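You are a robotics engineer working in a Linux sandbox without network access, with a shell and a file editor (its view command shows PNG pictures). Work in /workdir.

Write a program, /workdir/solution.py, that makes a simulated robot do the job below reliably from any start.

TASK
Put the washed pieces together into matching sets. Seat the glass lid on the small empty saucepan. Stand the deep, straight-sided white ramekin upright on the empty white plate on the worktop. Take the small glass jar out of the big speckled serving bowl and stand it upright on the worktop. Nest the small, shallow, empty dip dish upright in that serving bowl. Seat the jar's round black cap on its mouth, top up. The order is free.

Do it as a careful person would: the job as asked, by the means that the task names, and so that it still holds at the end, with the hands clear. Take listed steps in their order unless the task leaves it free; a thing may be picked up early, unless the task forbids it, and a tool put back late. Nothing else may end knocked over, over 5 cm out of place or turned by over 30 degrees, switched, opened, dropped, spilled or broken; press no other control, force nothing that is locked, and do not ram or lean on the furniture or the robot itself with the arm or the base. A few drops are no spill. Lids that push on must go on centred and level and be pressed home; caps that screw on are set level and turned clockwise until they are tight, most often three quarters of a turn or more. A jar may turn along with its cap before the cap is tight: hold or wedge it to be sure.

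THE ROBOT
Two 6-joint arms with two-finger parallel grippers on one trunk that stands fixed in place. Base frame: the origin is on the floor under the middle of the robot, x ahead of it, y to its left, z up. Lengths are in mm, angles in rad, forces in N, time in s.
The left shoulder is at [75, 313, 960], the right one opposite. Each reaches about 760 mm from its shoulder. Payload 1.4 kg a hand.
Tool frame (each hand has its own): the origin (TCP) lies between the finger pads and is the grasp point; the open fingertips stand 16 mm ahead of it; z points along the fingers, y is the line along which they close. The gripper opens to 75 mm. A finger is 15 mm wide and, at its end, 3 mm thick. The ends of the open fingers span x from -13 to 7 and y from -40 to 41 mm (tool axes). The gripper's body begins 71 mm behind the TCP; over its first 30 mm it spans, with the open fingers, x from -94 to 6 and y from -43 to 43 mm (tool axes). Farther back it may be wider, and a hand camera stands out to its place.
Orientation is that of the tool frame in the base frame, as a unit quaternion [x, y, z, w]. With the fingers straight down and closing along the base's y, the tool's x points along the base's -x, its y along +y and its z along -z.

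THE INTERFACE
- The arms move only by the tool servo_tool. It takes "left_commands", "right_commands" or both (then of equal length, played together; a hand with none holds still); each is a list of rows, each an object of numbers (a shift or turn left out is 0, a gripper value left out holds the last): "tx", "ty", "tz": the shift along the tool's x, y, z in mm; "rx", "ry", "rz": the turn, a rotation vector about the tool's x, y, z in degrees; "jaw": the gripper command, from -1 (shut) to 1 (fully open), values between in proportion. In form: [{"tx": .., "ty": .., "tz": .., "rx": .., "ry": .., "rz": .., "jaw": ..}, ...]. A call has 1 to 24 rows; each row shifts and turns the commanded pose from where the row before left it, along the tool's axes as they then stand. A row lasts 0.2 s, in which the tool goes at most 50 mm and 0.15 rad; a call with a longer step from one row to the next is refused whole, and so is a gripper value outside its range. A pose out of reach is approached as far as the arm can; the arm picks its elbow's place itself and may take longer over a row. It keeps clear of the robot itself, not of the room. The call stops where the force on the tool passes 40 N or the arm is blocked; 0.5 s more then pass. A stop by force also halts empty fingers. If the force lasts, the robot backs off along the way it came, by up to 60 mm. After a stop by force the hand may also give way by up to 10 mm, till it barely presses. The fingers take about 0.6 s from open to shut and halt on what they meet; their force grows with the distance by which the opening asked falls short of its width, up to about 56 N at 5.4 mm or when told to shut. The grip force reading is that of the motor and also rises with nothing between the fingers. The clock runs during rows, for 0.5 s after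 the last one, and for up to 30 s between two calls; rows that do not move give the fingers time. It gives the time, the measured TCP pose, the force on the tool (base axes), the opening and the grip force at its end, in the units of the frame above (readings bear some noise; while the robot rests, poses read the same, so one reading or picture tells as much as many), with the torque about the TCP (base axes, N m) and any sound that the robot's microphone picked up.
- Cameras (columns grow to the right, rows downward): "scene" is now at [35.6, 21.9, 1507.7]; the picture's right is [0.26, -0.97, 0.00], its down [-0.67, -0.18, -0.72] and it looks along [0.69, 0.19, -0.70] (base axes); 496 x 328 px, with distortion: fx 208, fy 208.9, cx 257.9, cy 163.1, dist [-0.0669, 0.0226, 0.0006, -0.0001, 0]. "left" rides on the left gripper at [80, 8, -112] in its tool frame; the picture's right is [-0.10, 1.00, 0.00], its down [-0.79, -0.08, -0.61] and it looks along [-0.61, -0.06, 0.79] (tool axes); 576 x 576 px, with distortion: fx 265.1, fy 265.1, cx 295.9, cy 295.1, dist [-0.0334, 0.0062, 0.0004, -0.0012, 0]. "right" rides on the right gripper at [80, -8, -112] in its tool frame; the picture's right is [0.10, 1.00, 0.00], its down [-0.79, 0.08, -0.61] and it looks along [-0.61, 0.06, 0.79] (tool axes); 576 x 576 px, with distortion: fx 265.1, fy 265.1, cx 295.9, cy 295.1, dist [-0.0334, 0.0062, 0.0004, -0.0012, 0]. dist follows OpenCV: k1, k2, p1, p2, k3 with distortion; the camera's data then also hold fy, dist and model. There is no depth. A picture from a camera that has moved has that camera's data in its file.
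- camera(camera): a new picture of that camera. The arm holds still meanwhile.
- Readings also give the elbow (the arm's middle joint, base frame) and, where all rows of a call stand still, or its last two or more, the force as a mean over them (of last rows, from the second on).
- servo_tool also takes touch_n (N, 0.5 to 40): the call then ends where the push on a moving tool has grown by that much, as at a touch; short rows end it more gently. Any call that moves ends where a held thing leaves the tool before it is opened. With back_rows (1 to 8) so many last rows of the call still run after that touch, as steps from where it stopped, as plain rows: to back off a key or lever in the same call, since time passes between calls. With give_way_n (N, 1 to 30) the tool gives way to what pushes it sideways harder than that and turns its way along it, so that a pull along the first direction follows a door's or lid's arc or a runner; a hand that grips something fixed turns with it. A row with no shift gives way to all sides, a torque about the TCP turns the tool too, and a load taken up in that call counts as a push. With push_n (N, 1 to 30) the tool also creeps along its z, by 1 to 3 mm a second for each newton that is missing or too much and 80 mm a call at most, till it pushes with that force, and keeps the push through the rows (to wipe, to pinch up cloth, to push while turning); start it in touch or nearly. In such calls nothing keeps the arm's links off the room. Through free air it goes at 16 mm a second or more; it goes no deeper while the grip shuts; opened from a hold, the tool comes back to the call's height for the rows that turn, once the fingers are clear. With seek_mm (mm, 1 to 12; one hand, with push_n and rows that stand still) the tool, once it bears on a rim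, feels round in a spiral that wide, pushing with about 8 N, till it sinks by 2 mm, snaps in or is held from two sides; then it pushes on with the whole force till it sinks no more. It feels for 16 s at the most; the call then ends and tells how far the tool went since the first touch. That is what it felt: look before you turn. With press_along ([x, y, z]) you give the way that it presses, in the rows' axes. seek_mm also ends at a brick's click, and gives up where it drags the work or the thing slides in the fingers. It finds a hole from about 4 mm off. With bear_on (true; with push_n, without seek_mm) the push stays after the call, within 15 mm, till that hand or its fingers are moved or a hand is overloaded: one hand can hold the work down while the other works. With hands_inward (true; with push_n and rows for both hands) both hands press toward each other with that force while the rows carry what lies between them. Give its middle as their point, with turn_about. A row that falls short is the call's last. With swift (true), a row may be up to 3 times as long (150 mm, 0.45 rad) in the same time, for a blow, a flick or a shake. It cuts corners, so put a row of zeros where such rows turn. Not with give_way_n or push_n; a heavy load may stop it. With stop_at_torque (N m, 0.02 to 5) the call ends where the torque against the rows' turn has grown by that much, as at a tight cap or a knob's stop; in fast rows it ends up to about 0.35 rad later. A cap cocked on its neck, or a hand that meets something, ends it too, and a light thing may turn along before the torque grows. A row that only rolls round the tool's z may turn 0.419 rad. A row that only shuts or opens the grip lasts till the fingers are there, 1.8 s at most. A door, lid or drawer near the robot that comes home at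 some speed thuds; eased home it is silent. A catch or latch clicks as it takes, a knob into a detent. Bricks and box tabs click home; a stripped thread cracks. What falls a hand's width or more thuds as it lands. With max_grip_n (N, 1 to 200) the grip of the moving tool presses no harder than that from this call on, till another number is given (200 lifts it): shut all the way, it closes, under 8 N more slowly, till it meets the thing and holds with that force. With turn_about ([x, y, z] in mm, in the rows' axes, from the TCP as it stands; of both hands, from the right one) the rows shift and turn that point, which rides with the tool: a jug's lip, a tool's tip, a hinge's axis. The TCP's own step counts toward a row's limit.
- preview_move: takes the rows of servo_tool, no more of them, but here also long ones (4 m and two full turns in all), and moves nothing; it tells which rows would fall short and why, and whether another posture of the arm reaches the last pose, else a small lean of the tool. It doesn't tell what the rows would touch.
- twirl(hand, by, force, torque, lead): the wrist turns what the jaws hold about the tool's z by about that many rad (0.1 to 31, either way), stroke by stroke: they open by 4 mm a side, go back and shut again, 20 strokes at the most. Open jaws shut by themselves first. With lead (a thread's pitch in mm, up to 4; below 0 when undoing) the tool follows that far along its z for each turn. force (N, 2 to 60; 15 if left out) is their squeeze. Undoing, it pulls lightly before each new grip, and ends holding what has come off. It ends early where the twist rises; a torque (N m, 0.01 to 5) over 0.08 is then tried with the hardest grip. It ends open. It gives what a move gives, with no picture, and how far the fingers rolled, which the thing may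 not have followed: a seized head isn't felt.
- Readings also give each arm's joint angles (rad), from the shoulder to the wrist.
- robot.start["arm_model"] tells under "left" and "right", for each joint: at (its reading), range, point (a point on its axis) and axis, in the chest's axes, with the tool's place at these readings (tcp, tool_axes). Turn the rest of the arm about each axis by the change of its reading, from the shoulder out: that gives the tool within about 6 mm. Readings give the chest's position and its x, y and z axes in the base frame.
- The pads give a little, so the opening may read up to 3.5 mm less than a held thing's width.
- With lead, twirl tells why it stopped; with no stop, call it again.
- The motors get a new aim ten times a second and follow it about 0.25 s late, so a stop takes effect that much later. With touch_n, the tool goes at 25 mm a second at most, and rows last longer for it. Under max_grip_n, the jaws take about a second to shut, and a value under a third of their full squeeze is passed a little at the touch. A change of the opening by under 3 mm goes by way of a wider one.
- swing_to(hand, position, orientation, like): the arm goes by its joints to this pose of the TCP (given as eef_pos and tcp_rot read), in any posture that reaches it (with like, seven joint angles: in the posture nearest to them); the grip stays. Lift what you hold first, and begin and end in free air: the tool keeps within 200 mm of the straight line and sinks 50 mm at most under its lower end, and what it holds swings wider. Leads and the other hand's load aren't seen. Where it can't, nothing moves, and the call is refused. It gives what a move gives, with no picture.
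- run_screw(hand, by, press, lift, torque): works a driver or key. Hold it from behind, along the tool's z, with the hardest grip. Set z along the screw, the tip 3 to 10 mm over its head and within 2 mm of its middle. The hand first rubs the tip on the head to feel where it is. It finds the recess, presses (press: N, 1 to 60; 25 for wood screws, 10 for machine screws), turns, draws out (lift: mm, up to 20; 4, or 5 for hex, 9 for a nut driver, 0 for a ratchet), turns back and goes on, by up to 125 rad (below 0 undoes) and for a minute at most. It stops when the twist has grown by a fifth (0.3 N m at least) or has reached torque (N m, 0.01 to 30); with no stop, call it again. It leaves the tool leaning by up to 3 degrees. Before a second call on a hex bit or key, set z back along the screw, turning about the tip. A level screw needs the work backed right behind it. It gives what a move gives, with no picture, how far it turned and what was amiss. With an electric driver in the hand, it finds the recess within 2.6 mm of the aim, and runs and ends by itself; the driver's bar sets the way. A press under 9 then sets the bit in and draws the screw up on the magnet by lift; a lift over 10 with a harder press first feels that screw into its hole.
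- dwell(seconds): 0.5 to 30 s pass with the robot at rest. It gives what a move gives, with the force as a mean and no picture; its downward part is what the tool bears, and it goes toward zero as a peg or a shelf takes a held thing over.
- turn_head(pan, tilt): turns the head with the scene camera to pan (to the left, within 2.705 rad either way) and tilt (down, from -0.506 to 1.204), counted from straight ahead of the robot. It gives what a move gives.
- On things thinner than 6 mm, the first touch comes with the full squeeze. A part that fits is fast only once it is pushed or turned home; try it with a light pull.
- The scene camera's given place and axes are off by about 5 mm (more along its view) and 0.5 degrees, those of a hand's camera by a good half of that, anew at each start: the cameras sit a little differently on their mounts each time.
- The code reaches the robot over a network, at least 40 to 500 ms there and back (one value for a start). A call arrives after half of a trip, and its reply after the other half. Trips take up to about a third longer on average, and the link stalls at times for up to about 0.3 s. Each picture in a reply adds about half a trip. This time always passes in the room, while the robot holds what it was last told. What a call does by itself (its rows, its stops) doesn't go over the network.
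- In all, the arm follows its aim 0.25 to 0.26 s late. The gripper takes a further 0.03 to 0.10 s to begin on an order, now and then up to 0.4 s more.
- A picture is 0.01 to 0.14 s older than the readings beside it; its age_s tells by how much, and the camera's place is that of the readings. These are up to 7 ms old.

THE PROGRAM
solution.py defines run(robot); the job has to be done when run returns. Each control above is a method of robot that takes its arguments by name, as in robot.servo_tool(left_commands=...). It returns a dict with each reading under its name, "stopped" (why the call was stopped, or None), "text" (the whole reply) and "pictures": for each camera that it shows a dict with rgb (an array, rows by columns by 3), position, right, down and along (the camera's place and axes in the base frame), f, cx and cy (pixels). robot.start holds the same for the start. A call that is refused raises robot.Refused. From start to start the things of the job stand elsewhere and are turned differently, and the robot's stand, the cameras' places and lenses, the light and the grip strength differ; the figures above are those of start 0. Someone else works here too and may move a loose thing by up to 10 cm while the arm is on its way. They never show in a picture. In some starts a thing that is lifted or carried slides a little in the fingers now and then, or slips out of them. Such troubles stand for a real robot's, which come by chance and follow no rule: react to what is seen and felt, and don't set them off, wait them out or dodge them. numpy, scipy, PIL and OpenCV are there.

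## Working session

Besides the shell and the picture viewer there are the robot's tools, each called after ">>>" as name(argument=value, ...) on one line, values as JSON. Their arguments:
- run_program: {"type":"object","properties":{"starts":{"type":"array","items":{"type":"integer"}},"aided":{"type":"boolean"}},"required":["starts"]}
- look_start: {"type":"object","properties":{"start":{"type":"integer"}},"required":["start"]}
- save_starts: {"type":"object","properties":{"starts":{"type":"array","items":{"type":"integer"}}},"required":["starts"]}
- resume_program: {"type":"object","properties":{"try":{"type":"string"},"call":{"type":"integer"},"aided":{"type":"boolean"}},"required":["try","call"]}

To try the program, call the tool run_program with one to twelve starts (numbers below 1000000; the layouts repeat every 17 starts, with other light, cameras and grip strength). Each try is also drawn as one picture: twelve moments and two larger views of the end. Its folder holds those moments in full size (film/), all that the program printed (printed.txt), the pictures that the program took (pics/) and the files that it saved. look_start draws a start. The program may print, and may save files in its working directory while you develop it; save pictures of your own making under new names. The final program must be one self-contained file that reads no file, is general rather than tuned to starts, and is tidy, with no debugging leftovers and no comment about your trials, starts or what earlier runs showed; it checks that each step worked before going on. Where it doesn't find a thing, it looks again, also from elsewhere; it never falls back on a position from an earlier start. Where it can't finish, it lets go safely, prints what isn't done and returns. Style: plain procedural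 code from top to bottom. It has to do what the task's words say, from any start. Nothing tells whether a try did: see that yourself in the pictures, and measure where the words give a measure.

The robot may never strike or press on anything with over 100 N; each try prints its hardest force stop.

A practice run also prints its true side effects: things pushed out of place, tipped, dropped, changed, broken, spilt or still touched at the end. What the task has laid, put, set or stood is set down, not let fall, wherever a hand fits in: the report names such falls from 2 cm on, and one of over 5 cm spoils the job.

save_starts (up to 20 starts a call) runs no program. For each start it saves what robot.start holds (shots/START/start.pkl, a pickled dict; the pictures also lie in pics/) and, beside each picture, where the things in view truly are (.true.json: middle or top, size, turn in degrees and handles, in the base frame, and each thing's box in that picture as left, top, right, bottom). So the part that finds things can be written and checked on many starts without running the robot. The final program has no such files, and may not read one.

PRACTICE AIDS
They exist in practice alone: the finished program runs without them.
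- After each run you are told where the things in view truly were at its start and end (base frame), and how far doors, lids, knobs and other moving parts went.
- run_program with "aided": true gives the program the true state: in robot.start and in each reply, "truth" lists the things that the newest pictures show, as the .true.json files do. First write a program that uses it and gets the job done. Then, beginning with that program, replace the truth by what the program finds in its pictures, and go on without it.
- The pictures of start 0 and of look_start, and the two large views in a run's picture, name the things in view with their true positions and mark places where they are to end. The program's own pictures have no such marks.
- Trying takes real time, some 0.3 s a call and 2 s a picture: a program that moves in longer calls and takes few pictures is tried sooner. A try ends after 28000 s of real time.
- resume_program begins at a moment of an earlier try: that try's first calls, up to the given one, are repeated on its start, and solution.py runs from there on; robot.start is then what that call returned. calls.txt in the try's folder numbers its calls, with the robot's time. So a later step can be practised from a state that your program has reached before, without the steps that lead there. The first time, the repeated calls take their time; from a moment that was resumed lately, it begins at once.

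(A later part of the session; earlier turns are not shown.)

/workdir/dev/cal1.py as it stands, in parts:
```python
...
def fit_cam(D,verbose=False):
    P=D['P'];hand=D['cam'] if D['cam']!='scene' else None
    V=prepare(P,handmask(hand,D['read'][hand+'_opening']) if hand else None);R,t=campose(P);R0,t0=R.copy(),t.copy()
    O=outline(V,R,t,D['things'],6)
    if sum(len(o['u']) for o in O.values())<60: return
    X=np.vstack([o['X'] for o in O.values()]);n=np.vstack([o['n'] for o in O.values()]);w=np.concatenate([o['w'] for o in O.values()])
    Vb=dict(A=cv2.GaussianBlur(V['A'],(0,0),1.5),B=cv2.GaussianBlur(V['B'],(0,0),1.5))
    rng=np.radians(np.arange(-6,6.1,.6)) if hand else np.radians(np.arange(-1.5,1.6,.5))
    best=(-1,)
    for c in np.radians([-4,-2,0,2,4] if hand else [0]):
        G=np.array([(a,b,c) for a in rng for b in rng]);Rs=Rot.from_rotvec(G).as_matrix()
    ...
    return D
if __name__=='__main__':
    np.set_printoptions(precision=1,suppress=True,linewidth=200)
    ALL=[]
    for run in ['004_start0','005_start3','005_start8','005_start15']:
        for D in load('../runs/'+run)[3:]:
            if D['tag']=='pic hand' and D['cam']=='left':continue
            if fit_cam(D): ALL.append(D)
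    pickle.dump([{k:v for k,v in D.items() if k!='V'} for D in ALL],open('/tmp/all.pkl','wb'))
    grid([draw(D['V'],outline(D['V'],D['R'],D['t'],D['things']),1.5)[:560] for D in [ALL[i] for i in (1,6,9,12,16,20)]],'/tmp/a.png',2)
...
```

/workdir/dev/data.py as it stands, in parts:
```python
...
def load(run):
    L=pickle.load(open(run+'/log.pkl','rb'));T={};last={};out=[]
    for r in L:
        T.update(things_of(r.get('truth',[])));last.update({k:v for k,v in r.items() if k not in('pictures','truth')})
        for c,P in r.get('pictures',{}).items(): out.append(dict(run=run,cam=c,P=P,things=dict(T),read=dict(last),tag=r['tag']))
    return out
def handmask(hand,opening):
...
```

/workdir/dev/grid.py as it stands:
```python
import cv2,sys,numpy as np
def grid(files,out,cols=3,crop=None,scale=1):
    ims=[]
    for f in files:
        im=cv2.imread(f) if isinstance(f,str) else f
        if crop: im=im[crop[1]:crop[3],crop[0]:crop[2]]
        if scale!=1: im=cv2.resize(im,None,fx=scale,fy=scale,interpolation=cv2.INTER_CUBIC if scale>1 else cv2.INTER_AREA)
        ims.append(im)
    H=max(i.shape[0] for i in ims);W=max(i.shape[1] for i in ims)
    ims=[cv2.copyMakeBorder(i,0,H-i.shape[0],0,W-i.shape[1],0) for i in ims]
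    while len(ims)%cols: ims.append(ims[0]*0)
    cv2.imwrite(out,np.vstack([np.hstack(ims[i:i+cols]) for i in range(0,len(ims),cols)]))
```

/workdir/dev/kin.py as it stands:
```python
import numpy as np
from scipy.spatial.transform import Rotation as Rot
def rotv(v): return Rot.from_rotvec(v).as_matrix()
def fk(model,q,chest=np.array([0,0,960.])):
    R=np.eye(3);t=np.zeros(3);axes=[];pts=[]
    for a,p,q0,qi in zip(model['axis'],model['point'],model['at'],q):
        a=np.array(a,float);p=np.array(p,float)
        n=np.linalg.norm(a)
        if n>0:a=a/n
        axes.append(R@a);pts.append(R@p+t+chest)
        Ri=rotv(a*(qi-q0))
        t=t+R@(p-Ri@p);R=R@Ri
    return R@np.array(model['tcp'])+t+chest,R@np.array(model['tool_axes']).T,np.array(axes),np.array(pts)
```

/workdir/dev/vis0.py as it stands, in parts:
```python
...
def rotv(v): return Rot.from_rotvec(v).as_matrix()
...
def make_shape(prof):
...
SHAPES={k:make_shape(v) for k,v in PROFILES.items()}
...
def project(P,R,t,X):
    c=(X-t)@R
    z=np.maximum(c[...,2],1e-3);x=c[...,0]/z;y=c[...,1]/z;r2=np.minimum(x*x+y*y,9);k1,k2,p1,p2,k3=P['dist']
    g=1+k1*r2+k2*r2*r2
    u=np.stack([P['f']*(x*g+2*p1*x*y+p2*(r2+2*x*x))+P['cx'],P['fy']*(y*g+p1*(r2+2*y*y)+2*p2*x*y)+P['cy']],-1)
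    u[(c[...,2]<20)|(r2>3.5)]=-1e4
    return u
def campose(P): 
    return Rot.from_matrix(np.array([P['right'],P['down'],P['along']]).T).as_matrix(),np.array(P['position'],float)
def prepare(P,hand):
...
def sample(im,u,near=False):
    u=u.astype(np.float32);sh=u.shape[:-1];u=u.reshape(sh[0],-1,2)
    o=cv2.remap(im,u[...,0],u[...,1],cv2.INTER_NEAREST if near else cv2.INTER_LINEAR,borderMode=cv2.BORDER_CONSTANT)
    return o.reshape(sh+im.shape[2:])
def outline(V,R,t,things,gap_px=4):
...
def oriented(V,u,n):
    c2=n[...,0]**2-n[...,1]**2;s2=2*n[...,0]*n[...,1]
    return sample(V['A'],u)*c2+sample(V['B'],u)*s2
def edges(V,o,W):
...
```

View /tmp/a.png

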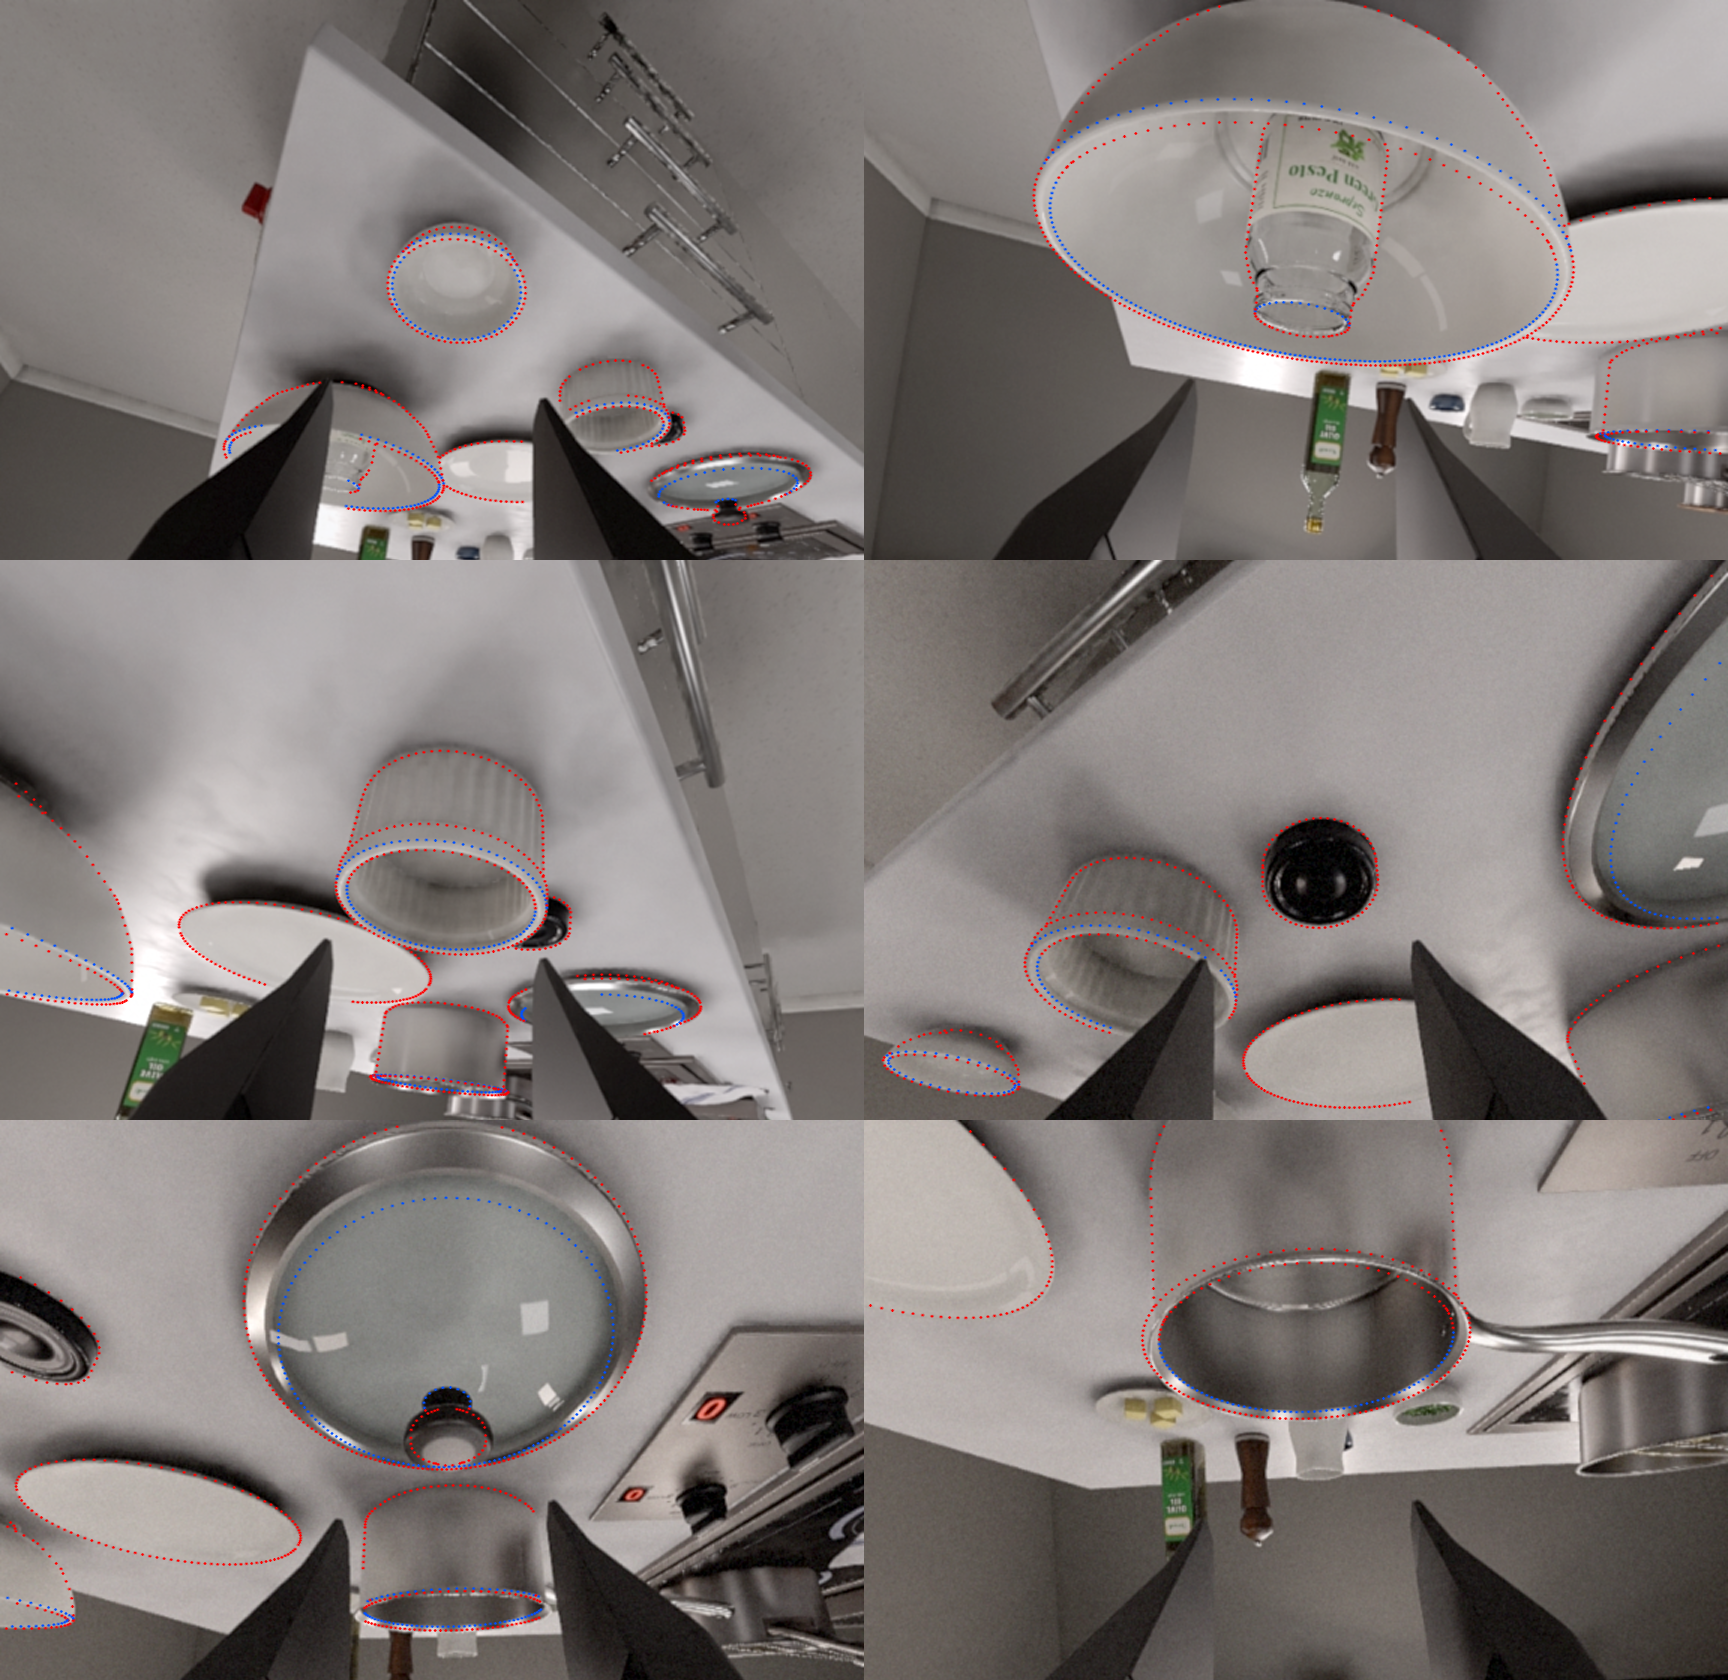

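```bash
cd /workdir/dev; cat > ringmap.py <<'E'
from data import *
from grid import grid
import sys
ALL=pickle.load(open('/tmp/all.pkl','rb'))
def ringmap(k,r0,r1,z0,z1,st,maxd=420):
    rr=np.arange(r0,r1,st);zz=np.arange(z0,z1,st);acc=np.zeros((len(zz),len(rr)));cnt=acc+1e-6;sil=acc.copy();sc=cnt.copy()
    Rg,Zg=np.meshgrid(rr,zz)
    for D in ALL:
        if D['cam']=='scene' or k not in D['things']:continue
        c=D['things'][k][0];P=D['P'];R,t=D['R'],D['t']
        dist=np.linalg.norm(c-t)
        if dist>maxd:continue
        if 'V' not in D:D['V']=prepare(P,handmask(D['cam'],D['read'][D['cam']+'_opening']))
        V=D['V']
        for a in np.arange(36)*2*np.pi/36:
            X=c+np.stack([Rg*np.cos(a),Rg*np.sin(a),Zg],-1)
            u=project(P,R,t,X);tu=project(P,R,t,X+0.1*np.array([-np.sin(a),np.cos(a),0]))-u
            tu/=np.linalg.norm(tu,axis=-1,keepdims=True)+1e-9;n=np.stack([tu[...,1],-tu[...,0]],-1)
            ok=sample(V['free'],u,True)/dist**2*4e4
            acc+=oriented(V,u,n)*ok;cnt+=ok
    m=acc/cnt;m=np.clip(m/m.max(),0,1)**1.5
    s=560/max(r1-r0,z1-z0)
    im=cv2.resize(cv2.applyColorMap((m*255).astype(np.uint8),cv2.COLORMAP_VIRIDIS),None,fx=s*st,fy=s*st,interpolation=cv2.INTER_CUBIC)[::-1].copy()
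    px=lambda r,z:(int((r-r0+st/2)*s),int(im.shape[0]-(z-z0+st/2)*s))
    S=SHAPES[k];cv2.polylines(im,[np.array([px(*p) for p in zip(S['r'],S['z'])])],False,(0,0,255),1)
    for r in range(int(np.ceil(r0/5))*5,int(r1),5): cv2.putText(im,str(r),(px(r,0)[0]-8,im.shape[0]-8),0,.4,(255,255,255));cv2.line(im,(px(r,0)[0],im.shape[0]-5),(px(r,0)[0],im.shape[0]),(255,255,255))
    for z in range(int(np.ceil(z0/5))*5,int(z1),5): cv2.putText(im,'-'+str(z),(0,px(0,z)[1]+4),0,.4,(255,255,255))
    cv2.putText(im,k,(40,20),0,.7,(255,255,255));return im
if __name__=='__main__':
  grid([ringmap('lid',60,100,-5,35,.4),ringmap('lid',0,40,22,62,.4),ringmap('pan',65,100,70,105,.4),ringmap('jar',5,45,52,92,.4),ringmap('cap',5,35,-5,25,.3),ringmap('ramekin',15,65,-2,48,.4),ringmap('dish',10,50,-3,37,.4),ringmap('bowl',88,118,66,96,.4),ringmap('plate',75,110,0,35,.4)],'/tmp/a.png',3)
E
time python3 ringmap.py
```

```text
real	0m17.822s
user	0m16.869s
sys	0m0.957s
```

View /tmp/a.png

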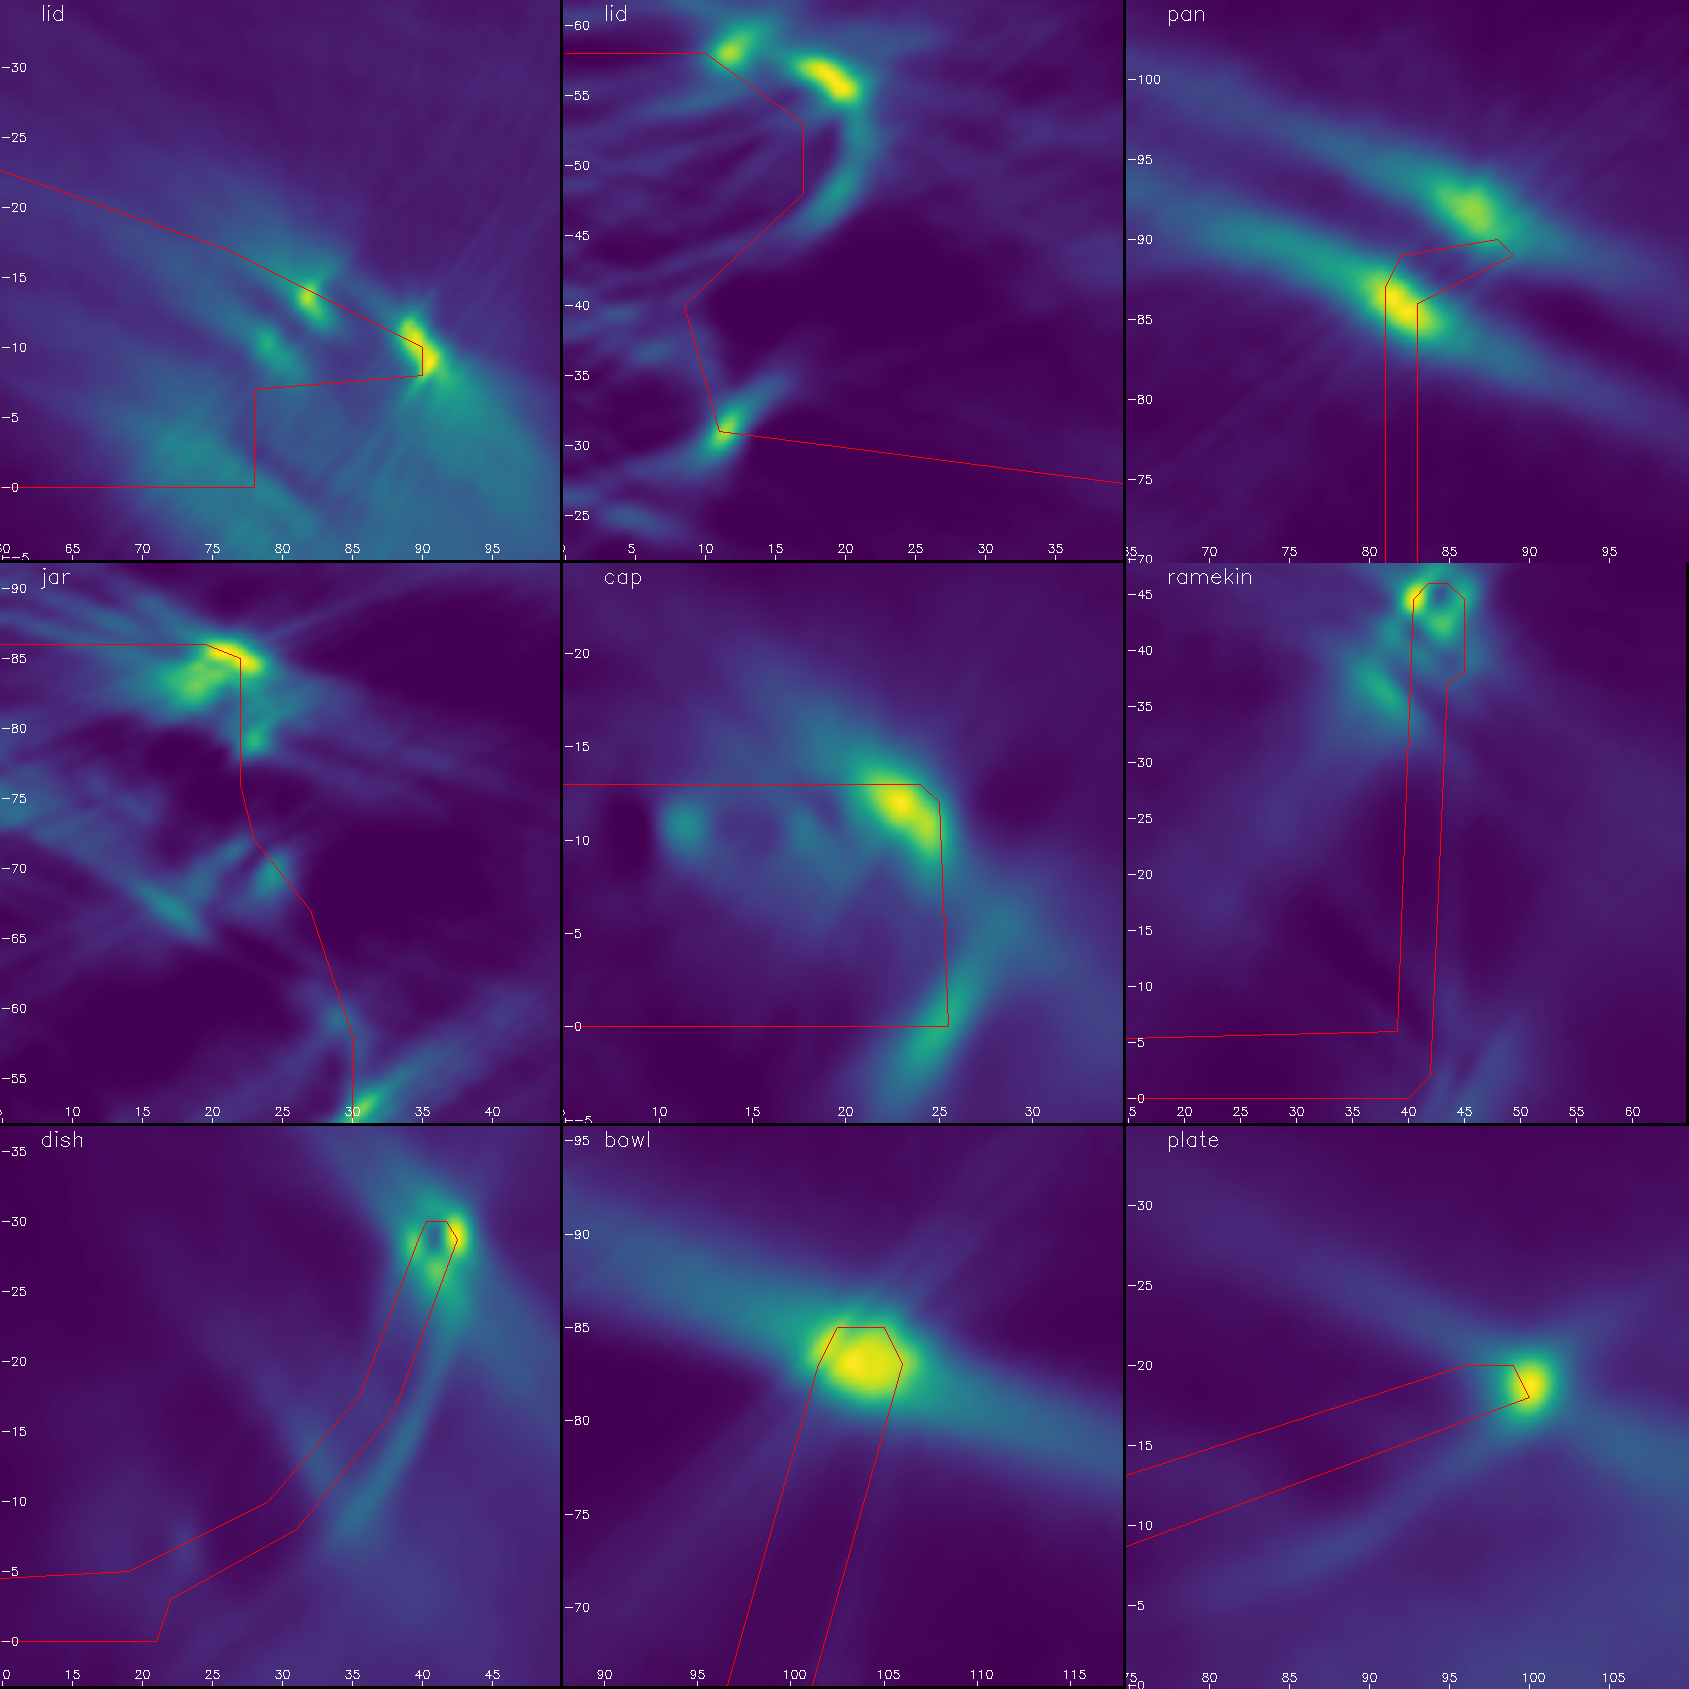

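```bash
cd /workdir/dev; cat > prof.py <<'E'
PROFILES={
 'ramekin':[(0,0,0),(41,0,0),(43,2,0),(44,36,0),(45,38,0),(45,44.5,1),(43.7,46,0),(41.6,46,0),(40.3,44.5,1),(38.5,6,0),(0,5,0)],
 'dish':[(0,0,0),(24,0,0),(28,2.5,0),(35,9,0),(40,18,0),(42.5,28.7,1),(41.7,30,0),(40.2,30,0),(39.4,28.5,1),(37,18.5,0),(32.5,11,0),(23,5,0),(0,4,0)],
 'bowl':[(0,0,0),(45,0,0),(46,6,0),(68,17,0),(87,36,0),(99,58,0),(106,83,1),(105,85,0),(102.8,85,0),(101.8,83.5,1),(95,60,0),(83,39,0),(65,21,0),(42,8,0),(0,7,0)],
 'plate':[(0,0,0),(60,0,0),(68,3,0),(88,9,0),(100.3,18.3,1),(99,20,0),(96,19,0),(85,12,0),(62,7,0),(0,7,0)],
 'pan':[(0,0,0),(78,0,0),(83,5,0),(83,86,0),(87.5,90.5,1),(86.5,92,0),(84,90,0),(81.3,86,1),(81,5,0),(0,4,0)],
 'lid':[(0,0,0),(78,0,0),(79,7,0),(90,8,0),(90,10.5,1),(82,13.5,1),(50,24,0),(11.5,31,1),(10,38,0),(11,43,0),(18,47,0),(21,51.5,0),(20.3,55.3,0),(17,57.2,0),(11.7,58,1),(0,58,0)],
 'cap':[(0,0,0),(25.3,0,0),(25.3,1.5,0),(24.7,10.8,0),(23,12.5,0),(0,12.5,0)],
 'jar':[(0,0,0),(27,0,0),(30,3,0),(30,53,1),(29.3,59,0),(27,66,0),(24.3,69.5,1),(23,76,0),(23,79,0),(22.5,85,1),(20,86,0),(0,86,0)],
}
E
python3 - <<'E'
import re
s=open('vis0.py').read()
s=re.sub(r"PROFILES=\{.*?\n\}\n","from prof import PROFILES\n",s,flags=re.S)
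open('vis0.py','w').write(s)
E
cat > cal2.py <<'E'
from cal1 import *
import vis0
np.set_printoptions(precision=1,suppress=True,linewidth=200)
ALL=[]
for run in ['004_start0','005_start3','005_start8','005_start15']:
    for D in load('../runs/'+run)[3:]:
        if D['tag']=='pic hand' and D['cam']=='left' or D['cam']=='scene':continue
        if fit_cam(D): ALL.append(D)
P0={k:np.array(v,float) for k,v in PROFILES.items()};PP={k:v.copy() for k,v in P0.items()}
idx={};N=0
for k,v in P0.items(): idx[k]=N;N+=2*len(v)
for it in range(6):
    sig=[2,1.5,1.2,1,.8,.8][it]
    H=np.eye(N)/2.0**2;b=-np.concatenate([(PP[k]-P0[k])[:,:2].ravel() for k in P0])/2.0**2;back=[]
    for D in ALL:
        V,R,t=D['V'],D['R'],D['t'];O=outline(V,R,t,D['things']);Js=[];Jc=[];Y=[];Wt=[]
        for k,o in O.items():
            off,s,_=edges(V,o,5);kk=s*np.exp(-.5*(off/sig)**2);tot=kk.sum(1);Y.append((kk*off).sum(1)/(tot+1e-9)*1.3);Wt.append(o['w']*tot/(tot+.15)*.3/(1+(np.linalg.norm(o['g'],axis=1)*.4)**2))
            er=o['con'][:,:3]*[1,1,0];er/=np.linalg.norm(er,axis=1)[:,None];gr=(o['g']*er).sum(1);gz=o['g'][:,2]
            i=np.floor(o['con'][:,6]).astype(int);f=o['con'][:,6]-i;J=np.zeros((len(i),N));a=np.arange(len(i))
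            J[a,idx[k]+2*i]+=gr*(1-f);J[a,idx[k]+2*i+1]+=gz*(1-f);J[a,idx[k]+2*i+2]+=gr*f;J[a,idx[k]+2*i+3]+=gz*f
            Js.append(J);Jc.append(-np.c_[o['g'],np.cross(o['X']-t,o['g'])])
        Js=np.vstack(Js);Jc=np.vstack(Jc);Y=np.concatenate(Y);Wt=np.concatenate(Wt)
        A=np.linalg.inv(Jc.T@(Jc*Wt[:,None])+np.diag(1/np.r_[[10.]*3,[.08]*3]**2));B=Jc.T@(Js*Wt[:,None]);bc=Jc.T@(Wt*Y)
        H+=Js.T@(Js*Wt[:,None])-B.T@A@B;b+=Js.T@(Wt*Y)-B.T@A@bc;back.append((A,B,bc))
    for k in P0:
        for j,v in enumerate(P0[k]):
            if v[1]==0 or v[1]==P0[k][:,1].max() and k!='pan':H[idx[k]+2*j+1,idx[k]+2*j+1]+=1e3
    dx=np.linalg.solve(H,b)
    for k in P0:
        PP[k][:,:2]+=dx[idx[k]:idx[k]+2*len(PP[k])].reshape(-1,2);vis0.SHAPES[k]=make_shape(PP[k])
    for D,(A,B,bc) in zip(ALL,back):
        d=A@(bc-B@dx);D['t']=D['t']+d[:3];D['R']=rotv(d[3:])@D['R'];D['cov']=A
    print(it,np.abs(dx).max())
for k in PP: print(repr(k)+':',[(round(float(a),1),round(float(b),1),int(c)) for a,b,c in PP[k]],',')
pickle.dump([{k:v for k,v in D.items() if k!='V'} for D in ALL],open('/tmp/all.pkl','wb'))
E
time python3 cal2.py
cat > cal3.py <<'E'
from data import *
from kin import fk
np.set_printoptions(precision=1,suppress=True,linewidth=200)
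ALL=pickle.load(open('/tmp/all.pkl','rb'))
for run in sorted(set(D['run'] for D in ALL)):
  for h in['left','right']:
    G=[D for D in ALL if D['run']==run and D['cam']==h];Jj=[];Jt=[];Y=[];Wm=[]
    for D in G:
        rd=D['read'];p,Rt,ax,pts=fk(rd['arm_model'][h],rd[h+'_joint angles']);R0,t0=campose(D['P'])
        w=Rot.from_matrix(D['R']@R0.T).as_rotvec();d=D['t']-t0
        D['loc']=np.r_[Rt.T@(d+np.cross(w,p-t0)),np.degrees(Rt.T@w)]
        Y.append(np.r_[d,w]);ax=np.delete(ax,2,0);pts=np.delete(pts,2,0)
        Jj.append(np.r_[np.cross(ax,t0-pts).T,ax.T]);Jt.append(np.block([[Rt,np.zeros((3,3))],[np.zeros((3,3)),Rt]]))
        Wm.append(np.linalg.inv(np.linalg.cholesky(D['cov']+np.diag([.7]*3+[.003]*3)**2)))
    def solve(Js,pri):
        A=np.vstack([W@J for W,J in zip(Wm,Js)]+[np.diag(1/np.array(pri))]);b=np.concatenate([W@y for W,y in zip(Wm,Y)]+[np.zeros(len(pri))])
        x=np.linalg.lstsq(A,b,rcond=None)[0];res=np.array([y-J@x for y,J in zip(Y,Js)]);res[:,3:]*=57.3
        return x,np.sqrt((res**2).mean(0))
    x,r=solve(Jt,[10]*3+[.1]*3);print(run[-8:],h,len(G),'rigid',x[:3],np.degrees(x[3:]),'rms',r)
    x,r=solve([np.c_[a,b] for a,b in zip(Jj,Jt)],[.03]*6+[10]*3+[.1]*3);print('      joints',np.degrees(x[:6]),x[6:9],np.degrees(x[9:]),'rms',r)
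    if 'start8' in run:
        for D in G:print('          ',D['loc'],D['tag'])
E
python3 cal3.py
```

```text
0 3.9033185216551236
1 3.903318521655123
2 3.789669159598914
3 3.7896691595989154
4 3.0990577866956395
5 3.0990577866956386
'ramekin': [(0.0, 0.0, 0), (41.6, -0.0, 0), (42.6, 1.9, 0), (43.7, 35.8, 0), (44.7, 37.1, 0), (44.5, 45.4, 1), (44.1, 46.0, 0), (40.7, 46.0, 0), (41.3, 44.6, 1), (38.5, 6.0, 0), (0.0, 5.0, 0)] ,
'dish': [(0.0, 0.0, 0), (24.0, -0.0, 0), (27.5, 3.0, 0), (35.2, 10.3, 0), (38.9, 16.2, 0), (41.9, 28.9, 1), (41.8, 30.0, 0), (40.1, 30.0, 0), (40.2, 29.5, 1), (37.0, 18.5, 0), (32.5, 11.0, 0), (23.0, 5.0, 0), (0.0, 4.0, 0)] ,
'bowl': [(0.0, 0.0, 0), (38.4, -0.0, 0), (46.5, 5.1, 0), (70.3, 20.4, 0), (87.8, 38.1, 0), (100.9, 61.1, 0), (105.2, 84.0, 1), (104.6, 85.0, 0), (102.8, 85.0, 0), (103.9, 85.3, 1), (95.0, 60.0, 0), (83.0, 39.0, 0), (65.0, 21.0, 0), (42.0, 8.0, 0), (0.0, 7.0, 0)] ,
'plate': [(0.0, 0.0, 0), (60.0, 0.0, 0), (69.0, 3.7, 0), (85.6, 9.3, 0), (99.0, 18.5, 1), (100.3, 19.8, 0), (96.0, 19.0, 0), (85.0, 12.0, 0), (62.0, 7.0, 0), (0.0, 7.0, 0)] ,
'pan': [(0.0, 0.0, 0), (71.8, -0.0, 0), (84.5, 8.5, 0), (84.2, 89.8, 0), (86.7, 93.7, 1), (86.8, 93.9, 0), (83.5, 90.0, 0), (83.3, 86.8, 1), (81.0, 5.0, 0), (0.0, 4.0, 0)] ,
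'lid': [(0.0, 0.0, 0), (74.4, 0.0, 0), (79.0, 7.0, 0), (89.3, 6.9, 0), (89.7, 10.5, 1), (82.0, 13.7, 1), (49.7, 23.5, 0), (11.4, 31.7, 1), (9.2, 37.3, 0), (10.8, 43.6, 0), (18.8, 47.8, 0), (20.3, 52.6, 0), (20.1, 55.1, 0), (16.9, 57.3, 0), (12.0, 58.1, 1), (0.0, 58.0, 0)] ,
'cap': [(0.0, 0.0, 0), (24.2, 0.0, 0), (23.5, 1.5, 0), (23.9, 11.5, 0), (21.6, 12.5, 0), (0.0, 12.5, 0)] ,
'jar': [(0.0, 0.0, 0), (27.6, -0.0, 0), (29.9, 4.3, 0), (30.1, 53.1, 1), (29.8, 57.6, 0), (24.0, 67.2, 0), (24.0, 71.0, 1), (22.5, 76.7, 0), (22.9, 80.7, 0), (21.3, 85.9, 1), (21.8, 86.0, 0), (0.0, 86.0, 0)] ,
4_start0 left 11 rigid [ 1.5 -1.8 -3.5] [ 1.2 -3.7 -1. ] rms [2.  3.9 4.5 0.2 0.3 0.2]
      joints [-0.7 -1.7  1.4 -0.6 -0.   0.3] [-1.  -4.6  1.4] [ 1.6 -2.7 -0.2] rms [1.7 3.8 3.5 0.2 0.3 0.2]
4_start0 right 10 rigid [-2.   2.1  0.3] [ 1.3 -0.9 -3.2] rms [1.  0.9 2.2 0.1 0.3 0.1]
      joints [ 0.5 -0.7  0.9 -0.3 -0.2 -0.3] [-3.7 -0.2  1.7] [ 1.8 -0.7 -2.5] rms [1.1 0.6 1.7 0.1 0.3 0.2]
_start15 left 8 rigid [-0.5  4.9  6.5] [0.1 5.3 0.9] rms [3.5 5.3 4.6 1.7 1.6 1.3]
      joints [-1.6  2.2 -2.3  5.4 -1.  -0.1] [-3.9 -0.5 10.4] [0.1 0.5 1.9] rms [2.7 3.3 3.7 0.6 0.3 0.3]
_start15 right 11 rigid [ 0.3  4.8 -1.1] [ 0.1 -2.3  0.1] rms [2.4 2.6 3.6 0.7 0.7 0.5]
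      joints [ 0.4 -1.8  2.3 -3.   0.   0.6] [ 0.3  1.8 -2.2] [ 0.3 -0.2 -0.1] rms [1.7 2.5 3.1 0.2 0.2 0.2]
5_start3 left 4 rigid [-0.4  3.8 10. ] [0.2 1.4 0.5] rms [1.9 0.8 0.8 0.1 0.2 0.5]
      joints [ 0.  -0.1  0.5 -0.4  0.1 -0.3] [-1.7  3.4  9. ] [0.2 1.4 0.3] rms [1.9 0.6 0.8 0.1 0.2 0.5]
5_start3 right 12 rigid [1.1 1.2 2.4] [ 0.4  1.8 -1.6] rms [1.3 3.  2.7 0.6 0.4 0.4]
      joints [ 0.6  0.9 -0.6  1.3  0.7 -0.5] [0.1 0.6 1.4] [ 0.2  0.3 -0.7] rms [1.2 2.7 2.  0.2 0.2 0.4]
5_start8 left 8 rigid [-1.4 -6.1 -0.7] [ 0.1  0.2 -2. ] rms [1.5 0.9 2.2 0.4 0.2 0.3]
      joints [0.2 0.4 0.  0.3 0.6 0.5] [-2.7 -4.9 -2.3] [ 0.5 -0.5 -1.6] rms [1.2 0.6 1.9 0.2 0.3 0.3]
           [-1.3 -3.9  0.1 -0.4  0.4 -2.1] pic lid
           [-0.6 -2.3  1.2 -0.5  0.2 -2.3] pic lid
           [-1.6 -0.3  2.7 -0.7 -0.2 -1.9] pic ramekin
           [-1.1 -7.5  3.1  0.5  0.9 -1.9] pic ramekin
           [-1.3 -3.8 -2.8  0.1 -0.  -2.1] pic small saucepan lid
           [-1.3 -3.3 -2.6  0.3 -0.1 -1.9] pic small saucepan lid
           [-0.9 -4.  -3.4  0.2 -0.  -2. ] pic small saucepan lid
           [-3.5 -3.9 -0.6  0.6  0.6 -1.8] pic small saucepan
5_start8 right 12 rigid [ 2.7 -1.9 -4.8] [-0.6 -1.3 -0.6] rms [1.7 3.  2.1 0.6 0.5 0.6]
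      joints [-0.3 -1.4  1.9 -1.9 -0.8 -0.3] [ 1.  -0.4 -4.9] [-0.1  0.1 -0.5] rms [1.2 2.6 1.7 0.3 0.2 0.5]
           [ 1.6  0.8 -5.6 -0.6 -1.7 -0.4] pic dip dish
           [ 0.9 -0.9 -3.4 -0.7 -1.7 -0.2] pic dip dish
           [ 0.5 -1.1 -5.6 -2.  -0.1 -0.7] pic dip dish
           [-0.1  1.2 -6.8  0.9 -1.2 -0.2] pic dip dish
           [ 0.6  0.7 -6.9 -0.9 -1.6 -0.6] pic dip dish
           [-0.4 -1.1 -8.1 -0.6 -1.3 -0.5] pic green pesto jar
           [-0.9 -3.4 -6.9 -2.3 -1.2 -1.2] pic green pesto jar
           [-0.4  0.3 -8.4 -0.6 -1.3 -0.6] pic green pesto jar
           [-1.5  1.2 -7.1 -0.3 -0.9 -0.8] pic side plate
           [ 1.   1.2 -4.8 -0.3 -1.4 -0.6] pic ramekin
           [-0.8  2.7 -5.7  0.3 -1.2 -1.2] pic ramekin
           [-1.6  5.2 -7.7 -0.4 -0.9 -1.1] pic hand
real	0m29.763s
user	0m39.370s
sys	0m1.272s
```

```bash
cd /workdir/dev; cat > f1.py <<'E'
from data import *
from grid import grid
Ds=load('../runs/005_start15')
ims=[]
sel=[[D for D in Ds if D['cam']=='right' and D['read']['right_opening']>70][2],[D for D in Ds if D['cam']=='right' and D['read']['right_opening']<1][1],[D for D in Ds if D['cam']=='left' and D['read']['left_opening']>70][2],[D for D in Ds if D['cam']=='left' and 30<D['read']['left_opening']<50][0]]
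for D in sel:
    im=(255*(D['P']['rgb'][:,:,::-1]/255.)**0.6).astype(np.uint8)[230:420,60:520];k=2
    im=cv2.resize(im,None,fx=k,fy=k,interpolation=cv2.INTER_CUBIC)
    for x in range(80,520,20): cv2.line(im,((x-60)*k,0),((x-60)*k,8),(0,255,255));cv2.putText(im,str(x),((x-60)*k-12,20),0,.35,(0,255,255))
    for y in range(240,420,20): cv2.putText(im,'-'+str(y),(0,(y-230)*k+4),0,.35,(0,255,255))
    ims.append(im)
grid(ims,'/tmp/a.png',2)
E
python3 f1.py
```

```text
(no output)
```

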